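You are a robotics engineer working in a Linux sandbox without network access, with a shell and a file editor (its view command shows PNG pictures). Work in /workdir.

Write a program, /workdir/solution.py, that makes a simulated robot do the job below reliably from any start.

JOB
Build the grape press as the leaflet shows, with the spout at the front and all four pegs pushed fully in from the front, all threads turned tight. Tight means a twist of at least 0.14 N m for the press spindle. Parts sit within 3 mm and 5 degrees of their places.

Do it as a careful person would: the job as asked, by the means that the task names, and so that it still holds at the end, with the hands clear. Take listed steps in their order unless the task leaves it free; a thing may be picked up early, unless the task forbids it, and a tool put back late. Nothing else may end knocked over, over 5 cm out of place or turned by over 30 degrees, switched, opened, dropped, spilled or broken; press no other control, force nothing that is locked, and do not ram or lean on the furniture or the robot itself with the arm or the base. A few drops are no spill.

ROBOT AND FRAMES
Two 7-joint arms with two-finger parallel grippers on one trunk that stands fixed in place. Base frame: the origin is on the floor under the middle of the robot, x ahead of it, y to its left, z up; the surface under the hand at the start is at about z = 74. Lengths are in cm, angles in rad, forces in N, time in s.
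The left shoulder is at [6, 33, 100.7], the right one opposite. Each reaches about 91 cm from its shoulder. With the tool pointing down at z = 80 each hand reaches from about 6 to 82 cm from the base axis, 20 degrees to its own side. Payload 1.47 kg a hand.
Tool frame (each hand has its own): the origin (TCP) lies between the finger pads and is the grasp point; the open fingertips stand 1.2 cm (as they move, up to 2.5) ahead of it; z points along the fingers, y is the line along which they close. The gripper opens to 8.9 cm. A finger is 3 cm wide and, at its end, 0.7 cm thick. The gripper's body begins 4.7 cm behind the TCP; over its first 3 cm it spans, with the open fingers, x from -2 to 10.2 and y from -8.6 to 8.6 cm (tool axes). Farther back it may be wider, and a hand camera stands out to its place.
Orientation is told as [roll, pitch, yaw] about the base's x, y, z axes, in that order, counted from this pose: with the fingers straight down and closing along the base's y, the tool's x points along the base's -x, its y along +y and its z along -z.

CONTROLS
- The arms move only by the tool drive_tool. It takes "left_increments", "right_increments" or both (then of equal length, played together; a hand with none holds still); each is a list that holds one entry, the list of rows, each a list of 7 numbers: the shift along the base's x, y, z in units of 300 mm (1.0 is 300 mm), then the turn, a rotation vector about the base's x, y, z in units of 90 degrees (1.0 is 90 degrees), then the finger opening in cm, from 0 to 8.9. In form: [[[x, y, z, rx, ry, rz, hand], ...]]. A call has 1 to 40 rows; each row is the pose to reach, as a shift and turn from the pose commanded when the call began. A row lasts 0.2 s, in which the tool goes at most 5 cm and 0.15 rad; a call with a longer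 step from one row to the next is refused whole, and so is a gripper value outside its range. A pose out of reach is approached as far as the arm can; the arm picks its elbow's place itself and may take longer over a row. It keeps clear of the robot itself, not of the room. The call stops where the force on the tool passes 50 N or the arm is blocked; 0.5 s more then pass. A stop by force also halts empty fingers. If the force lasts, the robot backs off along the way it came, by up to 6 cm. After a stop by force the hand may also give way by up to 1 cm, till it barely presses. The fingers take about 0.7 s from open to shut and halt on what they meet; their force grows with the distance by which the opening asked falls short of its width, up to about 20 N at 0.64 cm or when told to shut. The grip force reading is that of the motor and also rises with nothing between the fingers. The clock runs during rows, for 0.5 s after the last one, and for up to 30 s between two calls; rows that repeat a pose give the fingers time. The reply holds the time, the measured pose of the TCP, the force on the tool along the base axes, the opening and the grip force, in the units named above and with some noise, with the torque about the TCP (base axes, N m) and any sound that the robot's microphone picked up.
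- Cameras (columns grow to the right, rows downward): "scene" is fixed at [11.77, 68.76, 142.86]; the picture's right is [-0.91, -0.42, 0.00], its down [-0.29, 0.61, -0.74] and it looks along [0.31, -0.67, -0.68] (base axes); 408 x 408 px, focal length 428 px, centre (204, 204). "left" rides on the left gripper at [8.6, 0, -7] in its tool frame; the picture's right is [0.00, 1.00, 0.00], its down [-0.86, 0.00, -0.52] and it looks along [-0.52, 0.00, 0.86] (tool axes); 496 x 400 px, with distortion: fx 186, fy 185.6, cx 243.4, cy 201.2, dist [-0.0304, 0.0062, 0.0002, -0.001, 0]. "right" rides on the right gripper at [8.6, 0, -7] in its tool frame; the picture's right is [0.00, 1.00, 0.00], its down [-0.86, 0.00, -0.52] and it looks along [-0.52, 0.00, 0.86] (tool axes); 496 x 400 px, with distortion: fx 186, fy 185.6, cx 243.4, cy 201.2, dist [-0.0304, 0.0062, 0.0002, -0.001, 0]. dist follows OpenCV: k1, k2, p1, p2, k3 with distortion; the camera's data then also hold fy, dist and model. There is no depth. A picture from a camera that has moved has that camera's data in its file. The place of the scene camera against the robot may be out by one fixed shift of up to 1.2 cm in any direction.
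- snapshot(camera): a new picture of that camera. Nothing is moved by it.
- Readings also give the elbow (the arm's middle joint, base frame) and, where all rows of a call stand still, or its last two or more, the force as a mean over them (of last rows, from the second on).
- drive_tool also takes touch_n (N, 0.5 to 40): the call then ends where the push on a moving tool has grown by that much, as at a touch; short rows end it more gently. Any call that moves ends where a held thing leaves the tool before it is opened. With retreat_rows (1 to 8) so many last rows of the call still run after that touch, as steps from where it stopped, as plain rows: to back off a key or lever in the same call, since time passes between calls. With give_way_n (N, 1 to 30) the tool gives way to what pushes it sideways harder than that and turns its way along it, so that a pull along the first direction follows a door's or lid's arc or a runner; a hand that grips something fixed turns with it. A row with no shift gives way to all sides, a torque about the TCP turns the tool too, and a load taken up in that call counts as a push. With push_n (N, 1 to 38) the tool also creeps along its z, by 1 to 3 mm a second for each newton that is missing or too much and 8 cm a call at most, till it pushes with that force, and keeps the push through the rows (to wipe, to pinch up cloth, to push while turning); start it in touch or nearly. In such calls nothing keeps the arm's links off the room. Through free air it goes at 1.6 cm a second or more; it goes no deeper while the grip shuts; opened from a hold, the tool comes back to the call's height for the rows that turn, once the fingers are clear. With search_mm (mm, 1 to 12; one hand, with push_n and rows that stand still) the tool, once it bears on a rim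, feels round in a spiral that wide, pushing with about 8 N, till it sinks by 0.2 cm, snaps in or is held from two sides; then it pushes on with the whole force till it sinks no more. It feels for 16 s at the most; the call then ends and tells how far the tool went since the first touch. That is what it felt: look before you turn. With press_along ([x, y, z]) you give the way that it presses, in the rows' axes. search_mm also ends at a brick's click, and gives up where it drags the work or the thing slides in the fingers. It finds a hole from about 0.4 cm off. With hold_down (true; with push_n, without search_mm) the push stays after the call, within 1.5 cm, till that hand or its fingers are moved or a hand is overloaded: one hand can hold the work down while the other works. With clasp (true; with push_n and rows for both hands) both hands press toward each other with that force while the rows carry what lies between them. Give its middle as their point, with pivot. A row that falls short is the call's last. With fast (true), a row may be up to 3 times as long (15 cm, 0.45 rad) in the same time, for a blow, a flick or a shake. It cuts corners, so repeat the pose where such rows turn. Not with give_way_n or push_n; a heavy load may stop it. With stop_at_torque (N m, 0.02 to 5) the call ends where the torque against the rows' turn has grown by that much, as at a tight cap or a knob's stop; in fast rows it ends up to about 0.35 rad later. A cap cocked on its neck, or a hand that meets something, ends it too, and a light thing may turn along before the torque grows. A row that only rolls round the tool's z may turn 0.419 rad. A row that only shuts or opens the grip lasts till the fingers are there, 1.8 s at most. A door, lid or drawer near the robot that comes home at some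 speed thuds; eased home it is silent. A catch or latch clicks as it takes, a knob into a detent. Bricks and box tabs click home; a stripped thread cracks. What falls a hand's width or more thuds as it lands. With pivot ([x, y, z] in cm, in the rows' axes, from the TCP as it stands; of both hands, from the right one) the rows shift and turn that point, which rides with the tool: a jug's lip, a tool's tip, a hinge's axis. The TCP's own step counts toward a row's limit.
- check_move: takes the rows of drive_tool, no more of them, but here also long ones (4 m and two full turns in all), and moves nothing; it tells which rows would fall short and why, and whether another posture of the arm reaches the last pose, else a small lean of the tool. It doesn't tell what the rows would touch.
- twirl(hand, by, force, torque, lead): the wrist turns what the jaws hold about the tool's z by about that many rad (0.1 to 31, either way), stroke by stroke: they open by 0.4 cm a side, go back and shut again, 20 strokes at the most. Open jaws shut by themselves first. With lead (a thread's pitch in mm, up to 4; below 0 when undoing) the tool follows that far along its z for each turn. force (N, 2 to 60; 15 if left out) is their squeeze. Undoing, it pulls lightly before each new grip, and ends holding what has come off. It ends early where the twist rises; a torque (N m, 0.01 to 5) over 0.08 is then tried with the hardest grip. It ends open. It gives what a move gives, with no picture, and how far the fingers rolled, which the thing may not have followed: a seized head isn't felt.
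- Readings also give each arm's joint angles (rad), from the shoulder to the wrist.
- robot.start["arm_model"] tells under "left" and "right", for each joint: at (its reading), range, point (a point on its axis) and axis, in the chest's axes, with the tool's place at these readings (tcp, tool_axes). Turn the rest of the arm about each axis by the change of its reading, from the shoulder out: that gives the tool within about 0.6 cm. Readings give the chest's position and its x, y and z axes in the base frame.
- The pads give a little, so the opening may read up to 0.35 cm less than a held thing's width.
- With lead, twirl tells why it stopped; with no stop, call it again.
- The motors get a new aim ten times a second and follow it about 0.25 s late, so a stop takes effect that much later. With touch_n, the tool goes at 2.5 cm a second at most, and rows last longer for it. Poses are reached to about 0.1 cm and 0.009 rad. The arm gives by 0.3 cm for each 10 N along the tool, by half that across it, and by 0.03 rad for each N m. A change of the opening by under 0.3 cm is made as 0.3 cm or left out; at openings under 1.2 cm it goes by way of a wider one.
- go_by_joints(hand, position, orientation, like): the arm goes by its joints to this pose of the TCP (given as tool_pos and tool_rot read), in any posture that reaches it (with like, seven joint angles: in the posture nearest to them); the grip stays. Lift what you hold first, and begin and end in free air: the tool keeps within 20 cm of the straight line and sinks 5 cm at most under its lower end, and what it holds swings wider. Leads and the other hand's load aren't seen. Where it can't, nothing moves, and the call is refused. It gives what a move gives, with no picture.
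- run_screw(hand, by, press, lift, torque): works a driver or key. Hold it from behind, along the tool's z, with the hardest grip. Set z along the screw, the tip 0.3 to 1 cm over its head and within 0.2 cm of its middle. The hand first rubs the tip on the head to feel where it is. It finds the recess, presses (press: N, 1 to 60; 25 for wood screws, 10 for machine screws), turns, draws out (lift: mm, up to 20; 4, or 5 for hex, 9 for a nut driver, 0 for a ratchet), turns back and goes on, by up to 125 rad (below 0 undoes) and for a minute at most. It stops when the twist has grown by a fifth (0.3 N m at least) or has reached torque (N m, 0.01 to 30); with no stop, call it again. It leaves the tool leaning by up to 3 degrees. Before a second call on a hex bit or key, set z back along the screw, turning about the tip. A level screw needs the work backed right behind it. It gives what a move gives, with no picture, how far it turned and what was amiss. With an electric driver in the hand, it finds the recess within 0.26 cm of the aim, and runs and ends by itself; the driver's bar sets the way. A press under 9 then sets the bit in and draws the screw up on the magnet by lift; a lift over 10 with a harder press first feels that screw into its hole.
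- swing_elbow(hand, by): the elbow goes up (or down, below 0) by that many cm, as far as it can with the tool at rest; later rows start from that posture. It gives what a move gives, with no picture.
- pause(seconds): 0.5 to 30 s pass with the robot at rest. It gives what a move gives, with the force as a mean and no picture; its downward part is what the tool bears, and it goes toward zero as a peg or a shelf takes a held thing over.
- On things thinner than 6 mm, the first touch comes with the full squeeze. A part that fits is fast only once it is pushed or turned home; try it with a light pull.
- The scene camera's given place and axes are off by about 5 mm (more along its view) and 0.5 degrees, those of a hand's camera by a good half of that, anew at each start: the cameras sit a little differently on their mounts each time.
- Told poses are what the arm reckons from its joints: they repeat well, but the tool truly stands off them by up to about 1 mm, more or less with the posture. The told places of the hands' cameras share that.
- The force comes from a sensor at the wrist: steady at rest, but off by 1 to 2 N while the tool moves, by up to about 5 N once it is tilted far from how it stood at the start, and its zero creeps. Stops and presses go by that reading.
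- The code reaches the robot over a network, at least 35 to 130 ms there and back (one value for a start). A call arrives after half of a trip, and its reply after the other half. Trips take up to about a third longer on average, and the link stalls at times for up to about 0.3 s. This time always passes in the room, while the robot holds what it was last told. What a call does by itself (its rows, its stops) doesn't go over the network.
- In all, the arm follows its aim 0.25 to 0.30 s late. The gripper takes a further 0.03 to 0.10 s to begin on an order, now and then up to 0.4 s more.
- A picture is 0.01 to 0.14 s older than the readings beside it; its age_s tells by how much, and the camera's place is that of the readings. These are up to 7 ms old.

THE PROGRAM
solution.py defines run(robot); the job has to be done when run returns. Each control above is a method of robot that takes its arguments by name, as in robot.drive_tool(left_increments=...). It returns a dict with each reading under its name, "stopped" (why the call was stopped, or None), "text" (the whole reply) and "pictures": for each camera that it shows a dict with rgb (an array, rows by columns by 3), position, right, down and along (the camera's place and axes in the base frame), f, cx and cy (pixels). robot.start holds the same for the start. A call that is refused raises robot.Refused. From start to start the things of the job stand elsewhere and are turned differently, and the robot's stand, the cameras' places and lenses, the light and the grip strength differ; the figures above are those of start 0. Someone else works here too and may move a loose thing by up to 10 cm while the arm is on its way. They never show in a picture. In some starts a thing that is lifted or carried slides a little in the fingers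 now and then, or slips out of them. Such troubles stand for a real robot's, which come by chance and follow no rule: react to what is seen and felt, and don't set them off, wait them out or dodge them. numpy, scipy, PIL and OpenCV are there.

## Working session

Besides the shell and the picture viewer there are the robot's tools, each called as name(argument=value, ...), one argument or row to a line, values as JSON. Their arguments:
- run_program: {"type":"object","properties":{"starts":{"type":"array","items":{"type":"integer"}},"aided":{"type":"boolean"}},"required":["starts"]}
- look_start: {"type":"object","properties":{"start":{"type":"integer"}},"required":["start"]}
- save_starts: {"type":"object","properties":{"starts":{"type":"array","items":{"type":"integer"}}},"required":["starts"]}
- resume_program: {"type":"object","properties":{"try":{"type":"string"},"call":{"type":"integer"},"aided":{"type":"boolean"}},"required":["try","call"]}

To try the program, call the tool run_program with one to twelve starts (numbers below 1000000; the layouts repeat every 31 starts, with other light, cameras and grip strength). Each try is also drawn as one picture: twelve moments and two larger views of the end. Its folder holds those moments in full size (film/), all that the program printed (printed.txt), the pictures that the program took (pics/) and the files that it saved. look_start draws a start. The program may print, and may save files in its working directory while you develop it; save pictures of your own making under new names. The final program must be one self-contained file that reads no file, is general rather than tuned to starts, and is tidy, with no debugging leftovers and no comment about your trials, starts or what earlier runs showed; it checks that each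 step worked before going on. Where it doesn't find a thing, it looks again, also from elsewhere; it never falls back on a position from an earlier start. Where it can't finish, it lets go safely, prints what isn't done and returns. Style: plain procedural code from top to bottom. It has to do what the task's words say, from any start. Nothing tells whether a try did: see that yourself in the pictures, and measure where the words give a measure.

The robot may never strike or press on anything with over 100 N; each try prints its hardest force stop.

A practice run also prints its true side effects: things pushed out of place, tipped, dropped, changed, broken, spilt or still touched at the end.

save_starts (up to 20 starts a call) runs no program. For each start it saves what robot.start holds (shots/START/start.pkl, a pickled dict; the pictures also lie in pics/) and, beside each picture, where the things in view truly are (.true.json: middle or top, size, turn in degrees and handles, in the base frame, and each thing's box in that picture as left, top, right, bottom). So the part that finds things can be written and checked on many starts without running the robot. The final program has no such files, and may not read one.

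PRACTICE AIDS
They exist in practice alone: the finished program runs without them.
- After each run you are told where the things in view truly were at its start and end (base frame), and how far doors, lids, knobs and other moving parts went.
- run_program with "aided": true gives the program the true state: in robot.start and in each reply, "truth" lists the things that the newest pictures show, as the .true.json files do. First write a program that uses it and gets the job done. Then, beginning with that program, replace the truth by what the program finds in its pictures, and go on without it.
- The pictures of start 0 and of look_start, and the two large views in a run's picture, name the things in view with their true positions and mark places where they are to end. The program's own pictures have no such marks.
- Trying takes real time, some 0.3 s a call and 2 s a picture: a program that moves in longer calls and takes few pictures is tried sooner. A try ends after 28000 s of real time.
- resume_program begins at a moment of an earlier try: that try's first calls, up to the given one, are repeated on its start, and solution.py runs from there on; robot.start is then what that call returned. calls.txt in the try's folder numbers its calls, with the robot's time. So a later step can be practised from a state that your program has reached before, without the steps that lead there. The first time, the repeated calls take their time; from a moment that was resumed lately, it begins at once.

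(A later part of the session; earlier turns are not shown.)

View /workdir/tmp/a.png

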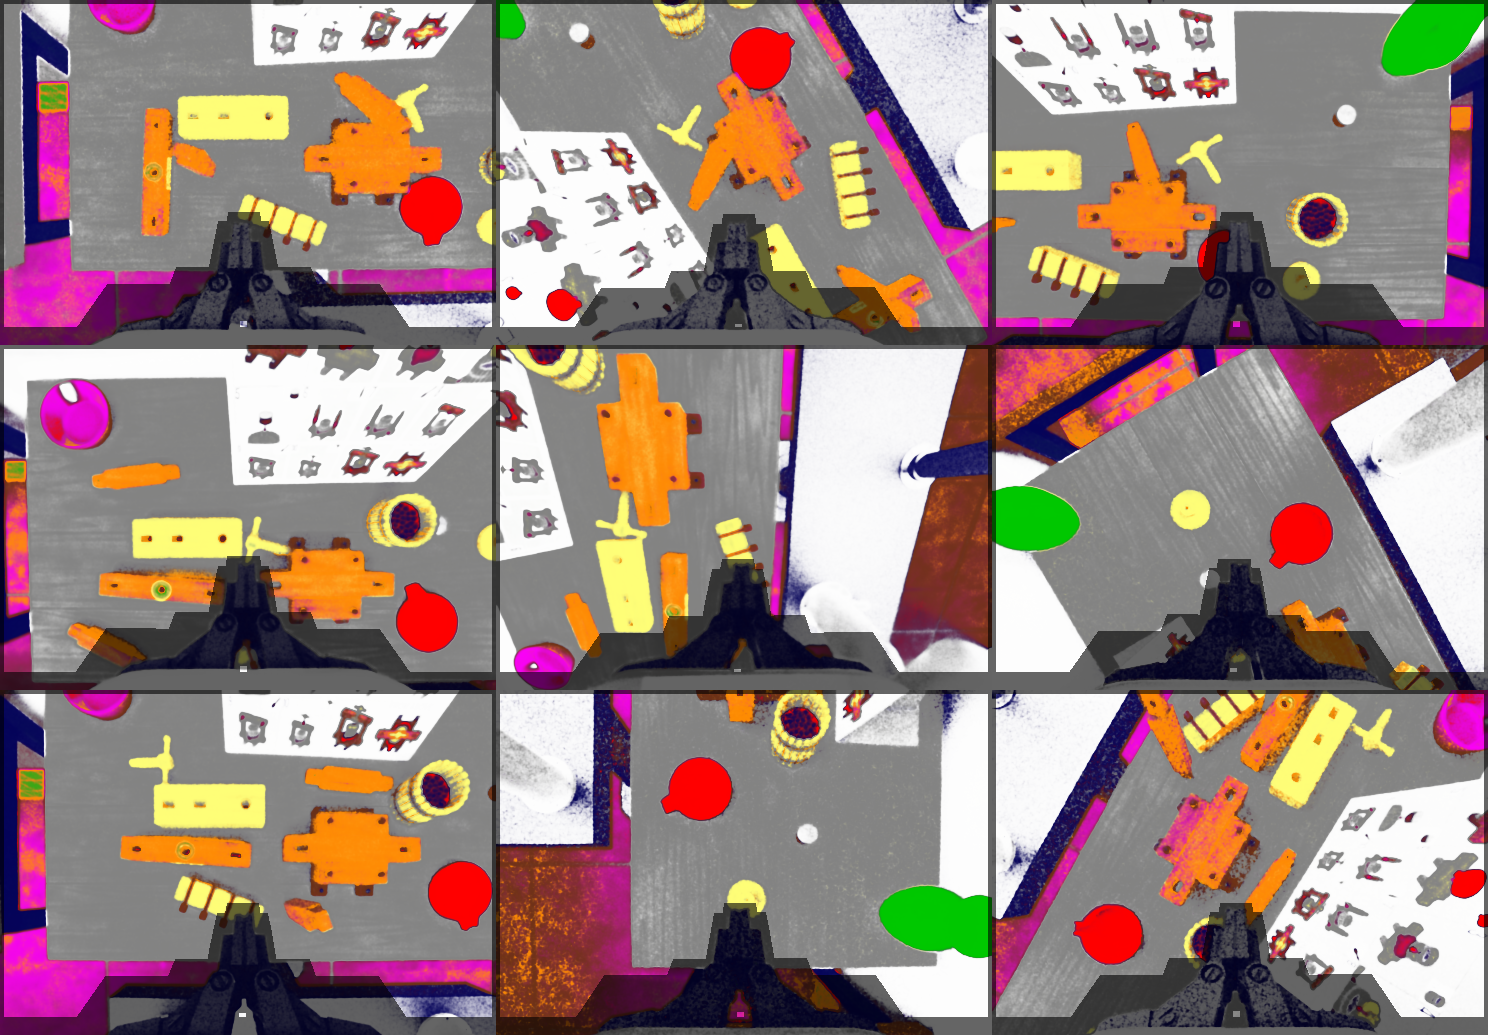

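```bash
cd /workdir && ls -la . dev data runs 2>/dev/null | head -120
```

```text
.:
total 60
drwxr-xr-x  9 agent agent  4096 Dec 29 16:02 .
drwxr-xr-x 22 root  root   4096 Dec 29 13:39 ..
drwxr-xr-x  2 agent agent  4096 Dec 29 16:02 data
drwxr-xr-x  2 agent agent  4096 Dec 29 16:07 dev
drwxr-xr-x  2 agent agent  4096 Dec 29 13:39 pics
drwxr-xr-x 29 agent agent  4096 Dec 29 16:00 runs
drwxr-xr-x 33 agent agent  4096 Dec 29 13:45 shots
-rw-r--r--  1 agent agent 19462 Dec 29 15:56 solution.py
drwxr-xr-x  3 agent agent  4096 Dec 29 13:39 start0
drwxr-xr-x  2 agent agent  4096 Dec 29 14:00 tmp

data:
total 140936
drwxr-xr-x 2 agent agent     4096 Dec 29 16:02 .
drwxr-xr-x 9 agent agent     4096 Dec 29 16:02 ..
-rw-r--r-- 1 agent agent 12023655 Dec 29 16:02 s0.pkl
-rw-r--r-- 1 agent agent 12024390 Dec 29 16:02 s1.pkl
-rw-r--r-- 1 agent agent 12021935 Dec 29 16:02 s12.pkl
-rw-r--r-- 1 agent agent 12024500 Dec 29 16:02 s16.pkl
-rw-r--r-- 1 agent agent 12024199 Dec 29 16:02 s18.pkl
-rw-r--r-- 1 agent agent 12023765 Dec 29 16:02 s21.pkl
-rw-r--r-- 1 agent agent 12022911 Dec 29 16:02 s25.pkl
-rw-r--r-- 1 agent agent 12024163 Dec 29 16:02 s30.pkl
-rw-r--r-- 1 agent agent 12023048 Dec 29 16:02 s4.pkl
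-rw-r--r-- 1 agent agent 12022835 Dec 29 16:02 s6.pkl
-rw-r--r-- 1 agent agent 12022904 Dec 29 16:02 s7.pkl
-rw-r--r-- 1 agent agent 12022834 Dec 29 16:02 s9.pkl

dev:
total 156
drwxr-xr-x 2 agent agent  4096 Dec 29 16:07 .
drwxr-xr-x 9 agent agent  4096 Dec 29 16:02 ..
-rw-r--r-- 1 agent agent  1382 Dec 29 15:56 collect.py
-rw-r--r-- 1 agent agent  1639 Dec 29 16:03 colours.py
-rw-r--r-- 1 agent agent  1472 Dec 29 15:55 cover.py
-rw-r--r-- 1 agent agent  1696 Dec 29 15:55 cover2.py
-rw-r--r-- 1 agent agent   605 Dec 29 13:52 crop.py
-rw-r--r-- 1 agent agent  4645 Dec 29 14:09 ex2.py
-rw-r--r-- 1 agent agent  2613 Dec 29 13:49 exlib.py
-rw-r--r-- 1 agent agent  8825 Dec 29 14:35 exp12.py
-rw-r--r-- 1 agent agent  9174 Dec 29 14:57 exp14.py
-rw-r--r-- 1 agent agent   171 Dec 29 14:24 log.sh
-rw-r--r-- 1 agent agent  5499 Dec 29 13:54 m_vis.py
-rw-r--r-- 1 agent agent  5970 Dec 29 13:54 measure.py
-rw-r--r-- 1 agent agent   694 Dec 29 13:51 mont.py
-rw-r--r-- 1 agent agent  1869 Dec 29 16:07 offl.py
-rw-r--r-- 1 agent agent   538 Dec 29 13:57 ovc.py
-rw-r--r-- 1 agent agent  7448 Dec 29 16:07 s0_parts.py
-rw-r--r-- 1 agent agent 11842 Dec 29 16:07 s1_arm.py
-rw-r--r-- 1 agent agent 14732 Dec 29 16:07 s2_see.py
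-rw-r--r-- 1 agent agent  5775 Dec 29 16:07 s3_find.py
-rw-r--r-- 1 agent agent  1470 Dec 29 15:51 selfcol.py
-rw-r--r-- 1 agent agent   397 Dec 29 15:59 showsurvey.py
-rw-r--r-- 1 agent agent   209 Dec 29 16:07 t1.py
-rw-r--r-- 1 agent agent  1364 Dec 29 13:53 tri.py

runs:
total 116
drwxr-xr-x 29 agent agent 4096 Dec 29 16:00 .
drwxr-xr-x  9 agent agent 4096 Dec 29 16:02 ..
drwxr-xr-x  3 agent agent 4096 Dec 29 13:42 002_start1
drwxr-xr-x  4 agent agent 4096 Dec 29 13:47 004_start0
drwxr-xr-x  4 agent agent 4096 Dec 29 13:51 005_start0
drwxr-xr-x  4 agent agent 4096 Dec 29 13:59 006_start0
drwxr-xr-x  4 agent agent 4096 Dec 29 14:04 007_start0
drwxr-xr-x  4 agent agent 4096 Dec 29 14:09 008_start0
drwxr-xr-x  4 agent agent 4096 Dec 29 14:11 009_start0
drwxr-xr-x  4 agent agent 4096 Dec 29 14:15 010_start0
drwxr-xr-x  4 agent agent 4096 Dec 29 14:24 011_start0
drwxr-xr-x  4 agent agent 4096 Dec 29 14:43 012_start0
drwxr-xr-x  4 agent agent 4096 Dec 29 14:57 013_start0
drwxr-xr-x  4 agent agent 4096 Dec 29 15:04 014_start0
drwxr-xr-x  4 agent agent 4096 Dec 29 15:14 015_start0
drwxr-xr-x  4 agent agent 4096 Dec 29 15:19 016_start0
drwxr-xr-x  4 agent agent 4096 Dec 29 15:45 017_start0
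drwxr-xr-x  4 agent agent 4096 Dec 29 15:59 018_start0
drwxr-xr-x  4 agent agent 4096 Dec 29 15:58 018_start21
drwxr-xr-x  4 agent agent 4096 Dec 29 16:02 019_start1
drwxr-xr-x  4 agent agent 4096 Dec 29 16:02 019_start12
drwxr-xr-x  4 agent agent 4096 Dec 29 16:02 019_start16
drwxr-xr-x  4 agent agent 4096 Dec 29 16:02 019_start18
drwxr-xr-x  4 agent agent 4096 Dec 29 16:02 019_start25
drwxr-xr-x  4 agent agent 4096 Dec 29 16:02 019_start30
drwxr-xr-x  4 agent agent 4096 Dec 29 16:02 019_start4
drwxr-xr-x  4 agent agent 4096 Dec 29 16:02 019_start6
drwxr-xr-x  4 agent agent 4096 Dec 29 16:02 019_start7
drwxr-xr-x  4 agent agent 4096 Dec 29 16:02 019_start9
```

```bash
cd /workdir && cat dev/s0_parts.py dev/s1_arm.py
```

```text
"""Builds the grape press: finds the parts with the hand cameras, then plans, fits and checks them one by one.

Lengths are in cm. A pose is a 4 x 4 matrix in the robot's base frame.
"""
from itertools import product
from types import SimpleNamespace

import cv2
import numpy as np
from scipy import ndimage
from scipy.spatial import cKDTree
from scipy.spatial.transform import Rotation

TABLE = 74.0
CORNER, FAR_CORNER = np.array([14.0, -80.0, TABLE]), np.array([96.0, 80.0, TABLE + 36])
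CELL, CLUTTER_CELL = 0.5, 1.0
HANDS = ("left", "right")
SIDE = {"left": 1, "right": -1}
X, Y, Z = np.eye(3)
SAME = np.eye(4)
inv = np.linalg.inv
norm = np.linalg.norm
state = SimpleNamespace()


# ---------------------------------------------------------------- poses

def shift(vector):
    pose = np.eye(4)
    pose[:3, 3] = vector
    return pose


def turn(axis, degrees):
    pose = np.eye(4)
    pose[:3, :3] = Rotation.from_rotvec(np.radians(degrees) * axis).as_matrix()
    return pose


def apply(pose, points):
    return points @ pose[..., :3, :3].swapaxes(-1, -2) + pose[..., None, :3, 3]


def turn_between(start, end):
    return Rotation.from_matrix(end[..., :3, :3] @ start[..., :3, :3].swapaxes(-1, -2)).as_rotvec()


def pointing_down(place, yaw, tilt=0):
    """A tool pose. With yaw 180 the camera is on the far side, and tilt swings the fingers toward that side."""
    return shift(place) @ turn(Z, yaw) @ turn(Y, tilt + 180)


# ---------------------------------------------------------------- the shapes of the parts

def box(centre, size, colour=None):
    """A block; without a colour it is an opening, of which only the edges count."""
    return SimpleNamespace(axis=None, centre=np.array(centre, float), half=np.array(size) / 2, colour=colour)


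def rod(axis, centre, diameter, length, colour=None, bore=0.0):
    half = np.full(3, diameter / 2)
    half[axis] = length / 2
    return SimpleNamespace(axis=axis, centre=np.array(centre, float), half=half, colour=colour, bore=bore / 2)


BOTH = (-1, 1)
POST_Y = 10.5
SHAPES = {
    "base": [box((0, 0, 4.2), (4.8, 27.4, 3.6), "oak")]
    + [box((s * 4.7, 0, 4.2), (4.6, 14.0, 3.6), "oak") for s in BOTH]
    + [box((0, s * 5.16, 1.2), (19.3, 3.1, 2.4), "walnut") for s in BOTH]
    + [box((0, s * POST_Y, 4.2), (1.7, 2.7, 3.6)) for s in BOTH]
    + [rod(0, (0, s * POST_Y, 4.2), 1.0, 4.8) for s in BOTH]
    + [rod(2, (s * 5.18, t * 5.18, 6.5), 1.5, 1.0, "walnut") for s in BOTH for t in BOTH],
    "pan": [rod(2, (0, 0, 1.5), 13.2, 1.0, "red", 12.4), rod(2, (0, 0, 0.5), 12.7, 1.0, "red", 12.0),
            box((-7.7, 0, 0.75), (2.9, 2.7, 1.5), "red")],
    "basket": [rod(2, (0, 0, 3.75), 10.4, 7.5, "maple", 8.8)],
    "plate": [rod(2, (0, 0, 0.6), 8.5, 1.2, "maple"), rod(2, (0, 0, 2.3), 3.2, 2.2, "maple"),
              rod(2, (0, 0, 3.8), 0.7, 0.8, "steel")],
    "block": [rod(2, (0, 0, 1.2), 4.25, 2.4, "walnut")],
    "post": [box((0, 0, 0), (3.2, 3.6, 12.4), "oak")]
    + [box((0, 0, s * 7.95), (1.6, 2.6, 3.5), "oak") for s in BOTH]
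    + [rod(0, (0, 0, s * 8.0), 1.0, 1.6) for s in BOTH],
    "peg": [rod(2, (0, 0, -1.0), 1.8, 2.0, "walnut"), rod(2, (0, 0, 2.6), 1.0, 5.2, "walnut")],
    "beam": [box((0, 0, 1.8), (4.8, 27.4, 3.6), "oak"), rod(2, (0, 0, 3.8), 4.0, 0), rod(2, (0, 0, 3.8), 2.2, 0)]
    + [box((0, s * POST_Y, 1.8), (1.7, 2.7, 3.6)) for s in BOTH]
    + [rod(0, (0, s * POST_Y, 1.8), 1.0, 4.8) for s in BOTH],
    "spindle": [rod(2, (0, 0, 8.5), 3.2, 2.4, "maple"), rod(1, (0, 0, 8.35), 1.2, 8.6, "maple"),
                rod(2, (0, 0, 4.65), 2.0, 5.3, "maple"), rod(2, (0, 0, 1.0), 1.35, 2.0, "maple")]
    + [rod(1, (0, s * 4.95, 8.35), 1.6, 1.4, "maple") for s in BOTH],
    "post holder": [box((0, 0, 1.9), (8.0, 23.0, 3.8), "maple"), rod(2, (0, -7.5, 3.8), 2.35, 0)]
    + [box((0, y, 3.8), (1.8, 2.8, 0)) for y in (2.0, 8.5)],
    "peg holder": [box((0, 0, 1.3), (5.2, 19.0, 2.6), "maple")],
    "leaflet": [box((0.1, 0, 14.85), (0.2, 42.0, 29.7), "white")],
}


# the ways in which each thing can lie on the table, and the turns that leave it looking the same
LYING = turn(Y, 90)
RESTS = {kind: [SAME] for kind in SHAPES}
RESTS["post"] = [shift(1.6 * Z) @ LYING, shift(1.8 * Z) @ turn(X, 90), shift(9.7 * Z)]
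RESTS["spindle"] = [SAME, shift(0.68 * Z) @ turn(Y, 83.5)]
RESTS["peg"] = [shift(0.9 * Z) @ turn(Y, 93)]
RESTS["leaflet"] = [turn(Y, 26.8)]
ROUND = ("basket", "plate", "block", "peg")
ALIKE = {kind: [SAME] for kind in SHAPES}
ALIKE.update({kind: [SAME, turn(Z, 180)] for kind in ("base", "beam", "spindle", "peg holder")})
ALIKE["post"] = [SAME, turn(X, 180), turn(Y, 180), turn(Z, 180)]


def new_thing(kind, pose):
    return SimpleNamespace(kind=kind, pose=pose, shape=SHAPES[kind], fitted=False)


def distance_to(shape, points):
    """Signed distance from points, given in the shape's frame, to its solid pieces."""
    nearest = np.full(points.shape[:-1], 99.0)
    for piece in shape:
        if piece.colour is None:
            continue
        local = points - piece.centre
        if piece.axis is None:
            over = [np.abs(local[..., i]) - piece.half[i] for i in range(3)]
        else:
            radius = np.hypot(local[..., piece.axis - 1], local[..., piece.axis - 2])
            radial = radius - piece.half[piece.axis - 1]
            over = [np.maximum(radial, piece.bore - radius) if piece.bore else radial,
                    np.abs(local[..., piece.axis]) - piece.half[piece.axis]]
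        outside = np.sqrt(sum(np.maximum(o, 0) ** 2 for o in over))
        nearest = np.minimum(nearest, outside + np.minimum(np.max(over, axis=0), 0))
    return nearest


def bounds(shape):
    return (np.min([p.centre - p.half for p in shape], axis=0), np.max([p.centre + p.half for p in shape], axis=0))


def middle(thing):
    return apply(thing.pose, np.mean(bounds(thing.shape), axis=0))[0]


def grown(shape, by):
    return [SimpleNamespace(**{**vars(p), "half": (p.half + by).clip(0.1), "bore": 0}) for p in shape if p.colour]


def skin(shape, step):
    """Points spread over the surface of a shape."""
    found = []
    for piece in shape:
        if piece.colour is None:
            continue
        grid = np.array(list(product(*[np.linspace(-1, 1, int(2 * h / step) + 2) for h in piece.half])))
        grid = grid[np.abs(grid).max(axis=1) > 0.999]
        if piece.axis is not None:
            across = np.arange(3) != piece.axis
            ring = grid[:, across]
            grid[:, across] *= (np.abs(ring).max(axis=1) / norm(ring, axis=1).clip(1e-9))[:, None]
        found.append(piece.centre + piece.half * grid)
    found = np.concatenate(found)
    return found[np.abs(distance_to(shape, found)) < 0.01]


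def room(points, pads, things):
    """How much more than their pads the points (... x n x 3) stand off the table, the clutter and the things."""
    cells = np.floor((points - CORNER) / CLUTTER_CELL).astype(int).clip(0, np.array(state.clutter.shape) - 1)
    spare = np.minimum(points[..., 2] - TABLE, state.clutter[cells[..., 0], cells[..., 1], cells[..., 2]]) - pads
    pads = np.broadcast_to(pads, spare.shape)
    for thing in things:
        low, high = bounds(thing.shape)
        local = (points - thing.pose[:3, 3]) @ thing.pose[:3, :3]
        near = (np.abs(local - (low + high) / 2) - (high - low) / 2).max(axis=-1) < pads + 3
        spare[near] = np.minimum(spare[near], distance_to(thing.shape, local[near]) - pads[near])
    return spare.min(axis=-1).clip(None, 3)


# ---------------------------------------------------------------- the arms and hands as models

HAND_BODY = [box((0.5, 0, -6.4), (5.4, 10.6, 3.4), "white"), box((0, 0, -11.8), (7.4, 10.6, 7.4), "white"),
             box((-4.4, 0, -10.1), (2.8, 5.0, 3.8), "black"), box((9.3, 0, -8.0), (3.4, 2.8, 3.2), "black"),
             box((5.8, 0, -10.6), (3.8, 1.6, 3.4), "black")]
BODY_SKIN = skin(HAND_BODY, 3.0)
POLE = np.array([-14.0, 0.0])


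def fingertip(opening):
    """How far the fingertips stand ahead of the tool's origin."""
    return 2.5 - 1.3 * (opening / 8.9) ** 2.2


def finger_shape(opening):
    tip, half = fingertip(opening), opening / 2
    pieces = (((half + 0.35, tip - 0.5), (3.0, 0.7, 1.0)), ((half + 0.6, tip - 2.6), (3.0, 1.2, 3.2)),
              ((half + 1.7, tip - 5.0), (2.4, 2.2, 1.8)), ((half + 3.2, tip - 6.4), (2.4, 2.6, 1.8)))
    return [box((0, s * y, z), size, "black") for s in BOTH for (y, z), size in pieces]


def hand_points(opening):
    """Points on the hand, in the tool's frame, and the clearance that each should keep."""
    fingers = skin(finger_shape(opening), 1.1)
    pads = np.where(fingers[:, 2] > fingertip(opening) - 4.3, 0.2, 0.4)
    return np.vstack([fingers, BODY_SKIN]), np.concatenate([pads, np.full(len(BODY_SKIN), 1.0)])


def read_arm(hand):
    model = {key: np.array(value, float) for key, value in state.robot.start["arm_model"][hand].items()}
    chest = np.eye(4)
    chest[:3, :3], chest[:3, 3] = np.transpose(state.reply["chest axes"]), state.reply["chest position"]
    axes, points = model["axis"] / norm(model["axis"], axis=1)[:, None] @ chest[:3, :3].T, apply(chest, model["point"])
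    twists = np.zeros((7, 4, 4))
    twists[:, :3, :3] = np.cross(np.eye(3), axes[:, None])
    twists[:, :3, 3] = np.cross(points, axes)
    home = shift(model["tcp"])
    home[:3, :3] = Rotation.from_matrix(model["tool_axes"].T).as_matrix()
    return SimpleNamespace(at=model["at"], low=model["range"][:, 0], high=model["range"][:, 1], axes=axes,
                           points=points, twists=twists, home=chest @ home)


def forward(hand, joints):
    """Tool poses, joint axes and joint places for rows of joint angles."""
    arm = state.arms[hand]
    chain = np.broadcast_to(SAME, (len(joints), 4, 4))
    axes, places = [], []
    for i, twist in enumerate(arm.twists):
        axes.append(chain[:, :3, :3] @ arm.axes[i])
        places.append(chain[:, :3, :3] @ arm.points[i] + chain[:, :3, 3])
        angle = (joints[:, i] - arm.at[i])[:, None, None]
        chain = chain @ (SAME + np.sin(angle) * twist + (1 - np.cos(angle)) * (twist @ twist))
    return chain @ arm.home, np.stack(axes, 1), np.stack(places, 1)


def inverse(hand, poses, joints, rounds=30):
    """Joint angles near the given ones that reach the poses with the elbow up, and whether they do."""
    arm = state.arms[hand]
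    joints = joints.copy()
    for step in range(rounds):
        tools, axes, places = forward(hand, joints)
        error = np.hstack([(poses[:, :3, 3] - tools[:, :3, 3]) / 30, turn_between(tools, poses)])
        effect = np.concatenate([np.cross(axes, tools[:, None, :3, 3] - places) / 30, axes], axis=2)
        drift = np.zeros_like(joints)
        drift[:, 2] = -0.3 * joints[:, 2] * (step < rounds - 5)
        wanted = error - np.einsum("nji,nj->ni", effect, drift)
        change = drift + (effect @ np.linalg.solve(effect.swapaxes(1, 2) @ effect + 0.002 * np.eye(6),
                                                   wanted[..., None]))[..., 0]
        joints += change / np.maximum(1, 2 * np.abs(change).max(axis=1, keepdims=True))
        joints[:, 0::2] = (joints[:, 0::2] + np.pi) % (2 * np.pi) - np.pi
        joints[:, 1::2] = joints[:, 1::2].clip(arm.low[1::2], arm.high[1::2])
    return joints, norm(error, axis=1) < 0.003


def skeleton(hand, joints):
    """The tool poses and points along the arm: 8 on column and upper arm, 6 on the forearm, 6 on the hand."""
    tools, _, places = forward(hand, joints)
    lines = ((places[:, 0] - 27 * Z, places[:, 0], 4), (places[:, 0], places[:, 2], 4), (places[:, 3], places[:, 4], 6))
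    points = [a + (b - a) * k / n for a, b, n in lines for k in range(1, n + 1)]
    on_hand = np.array([[0, 0, -25], [0, 0, -19], [0, 0, -13], [0, 0, -7], [0, 0, -1], [6, 0, -9]])
    return tools, np.concatenate([np.stack(points, 1), apply(tools, on_hand)], axis=1)


def arm_room(hand, joints, things):
    """The tool poses, and the room to spare between the arm and the robot itself, the table and the things."""
    tools, points = skeleton(hand, joints)
    other = HANDS[hand == "left"]
    others = skeleton(other, measured_joints(other)[None])[1]
    apart = norm(points[:, 4:, None] - others[:, None], axis=-1).min(axis=(1, 2)) - 18.5
    own = norm(points[:, 13:, None] - points[:, None, :8], axis=-1).min(axis=(1, 2)) - 15.5
    pole = norm(points[..., :2] - POLE, axis=-1).min(axis=1) - 17
    return tools, np.min([apart, own, pole, room(points[:, 8:16], np.array([8.0] * 6 + [6.5, 5.5]), things)], axis=0)


def strain(hand, joints, things):
    """How awkward the postures are; infinite for those that are not to be used."""
    arm = state.arms[hand]
    play = np.minimum(joints - arm.low, arm.high - joints)
    play[:, 3] = np.minimum(play[:, 3], joints[:, 3] - 0.42)
    spare = arm_room(hand, joints, things)[1]
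    cost = 6 * ((0.6 - play).clip(0) ** 2).sum(axis=1) + 0.5 * np.abs(joints[:, 2]) + 0.1 * np.abs(joints[:, 4])
    return np.where((play.min(axis=1) > 0.12) & (spare > 0), cost + 0.3 * (3 - spare), np.inf)


def postures(hand, chains, things):
    """For each chain of tool poses (n x k x 4 x 4), the best joint angles along it and their strain."""
    arm = state.arms[hand]
    out = chains[:, 0, :3, 3] - 25 * chains[:, 0, :3, 2] - arm.points[0]
    wrists = np.array([(roll, bend, spin) for roll, bend in ((0, 1.2), (0, -0.7), (1.6, 0.9), (-1.6, 0.9))
                       for spin in (-1.6, 1.6)])
    joints = np.zeros((len(chains), len(wrists), 7))
    joints[..., 0] = (np.arctan2(out[:, 1], out[:, 0]) * arm.axes[0, 2])[:, None]
    joints[..., 3], joints[..., 4:] = 1.8, wrists
    joints = joints.reshape(-1, 7)
    chains = np.repeat(chains, len(wrists), axis=0)
    found, cost = np.zeros(chains.shape[:2] + (7,)), np.zeros(len(chains))
    for k in range(chains.shape[1]):
        alive = np.isfinite(cost)
        if not alive.any():
            break
        solved, reached = inverse(hand, chains[alive, k], joints[alive], 12 if k else 30)
        if k:
            reached &= np.abs(solved - joints[alive]).max(axis=1) < 1.0
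        cost[alive] = np.maximum(cost[alive], np.where(reached, strain(hand, solved, things), np.inf))
        joints[alive] = found[alive, k] = solved
    best = cost.reshape(-1, len(wrists)).argmin(axis=1) + np.arange(0, len(cost), len(wrists))
    return found[best], cost[best]


# ---------------------------------------------------------------- moving

def measured_joints(hand):
    return np.array(state.reply[hand + "_joint angles"])


def tool(hand):
    pose = shift(state.reply[hand + "_tool_pos"])
    pose[:3, :3] = Rotation.from_euler("xyz", state.reply[hand + "_tool_rot"]).as_matrix()
    return pose @ turn(Y, 180)


def rows_along(hand, poses, step):
    """Rows that lead from the tool's pose through the poses in straight lines."""
    rows, start = [], tool(hand)
    for a, b in zip([start] + poses[:-1], poses):
        way, spin = b[:3, 3] - a[:3, 3], turn_between(a, b)
        count = int(max(1, np.ceil(norm(way) / step), np.ceil(norm(spin) / 0.12)))
        for k in np.arange(1, count + 1) / count:
            rotation = Rotation.from_rotvec(k * spin) * Rotation.from_rotvec(turn_between(start, a))
            rows.append([*((a[:3, 3] + k * way - start[:3, 3]) / 30), *(rotation.as_rotvec() / (np.pi / 2)),
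                         state.opening[hand]])
    return rows


def drive(hand, rows, **options):
    state.reply = state.robot.drive_tool(**{hand + "_increments": [rows]}, **options)
    return state.reply["stopped"]


def move(hand, pose, step=3.0, **options):
    """Moves the tool in a straight line; tells whether it got there."""
    for _ in range(4):
        rows = rows_along(hand, [pose], step)
        if drive(hand, rows[:40], **options):
            return False
        if len(rows) <= 40:
            break
    return norm(tool(hand)[:3, 3] - pose[:3, 3]) < 0.4


def stand(hand, rows, **options):
    return drive(hand, [[0, 0, 0, 0, 0, 0, state.opening[hand]]] * rows, **options)


def set_fingers(hand, opening):
    state.opening[hand] = float(np.clip(opening, 0, 8.9))
    stand(hand, 2)


def obstacles(*left_out):
    return [t for t in state.things if not any(t is other for other in left_out)]


def path_room(hand, stops):
    """The least room to spare for the arm, the hand and its load on the way through these postures."""
    joints = np.vstack([np.linspace(a, b, int(np.abs(b - a).max() / 0.05) + 2) for a, b in zip(stops, stops[1:])])
    load = state.load[hand]
    things = obstacles(load.thing if load else None)
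    tools, spare = arm_room(hand, joints, things)
    points, pads = hand_points(state.reply[hand + "_grip_width"])
    if load:
        carried = apply(load.pose, skin(load.thing.shape, 1.5))
        points, pads = np.vstack([points, carried]), np.concatenate([pads, np.full(len(carried), 0.2)])
        if load.thing.kind == "basket":
            spare = np.minimum(spare, 30 * ((tools @ load.pose)[:, 2, 2] - 0.85))
    spare = np.minimum(spare, room(apply(tools, points), pads, things))
    gone = np.concatenate([[0], np.abs(np.diff(joints, axis=0)).max(axis=1).cumsum()])
    wanted = np.minimum(min(spare[0], 1) - 0.2 + 10 * gone, min(spare[-1], 1) - 0.2 + 10 * (gone[-1] - gone))
    return (spare - wanted.clip(None, 2.0)).min()


def raised(joints, angle):
    """The posture with the whole arm swung up about the shoulder."""
    return joints + angle * np.array([0, -1, 0, 0, 0, np.cos(joints[4]), 0])


def hop(hand, joints, pose=None):
    pose = forward(hand, joints[None])[0][0] if pose is None else pose
    angles = Rotation.from_matrix((pose @ turn(Y, 180))[:3, :3]).as_euler("xyz")
    try:
        state.reply = state.robot.go_by_joints(hand=hand, position=pose[:3, 3].tolist(),
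                                               orientation=angles.tolist(), like=joints.tolist())
    except state.robot.Refused:
        return move(hand, pose)
    return not state.reply["stopped"]


def route(hand, start, goal):
    """Postures that lead from start to goal, as low as is clear of everything; None if there is no such way."""
    ways = [[start, raised(start, a), raised(goal, b), goal]
            for a, b in sorted(product((0, 0.12, 0.25, 0.4, 0.6), repeat=2), key=sum)]
    for lean, fold in product((-0.1, -0.4), (1.5, 1.1)):
        high = [np.array([q[0], lean, 0, fold, *q[4:]]) for q in (start, goal)]
        ways.append([start, raised(start, 0.2), *high, raised(goal, 0.2), goal])
    return next((way for way in ways if path_room(hand, way) >= 0), None)


def travel(hand, goal, pose=None):
    """Takes the arm by its joints to the goal posture, and the tool to the pose if one is given."""
    way = route(hand, measured_joints(hand), goal)
    if way is None:
        return False
    stops = [q for a, b in zip(way, way[1:]) for q in np.linspace(a, b, int(np.ceil(np.abs(b - a).max() / 0.9)) + 1)[1:]]
    return all(hop(hand, q) for q in stops[:-1]) and hop(hand, goal, pose)


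def go_to(hand, pose):
    joints, cost = postures(hand, pose[None, None], obstacles())
    return bool(np.isfinite(cost[0])) and travel(hand, joints[0, 0], pose)


def park(hand):
    side = SIDE[hand]
    pose = pointing_down((24, side * 80, 112), 180 + side * 69)
    return norm(tool(hand)[:3, 3] - pose[:3, 3]) < 3 or go_to(hand, pose)
```

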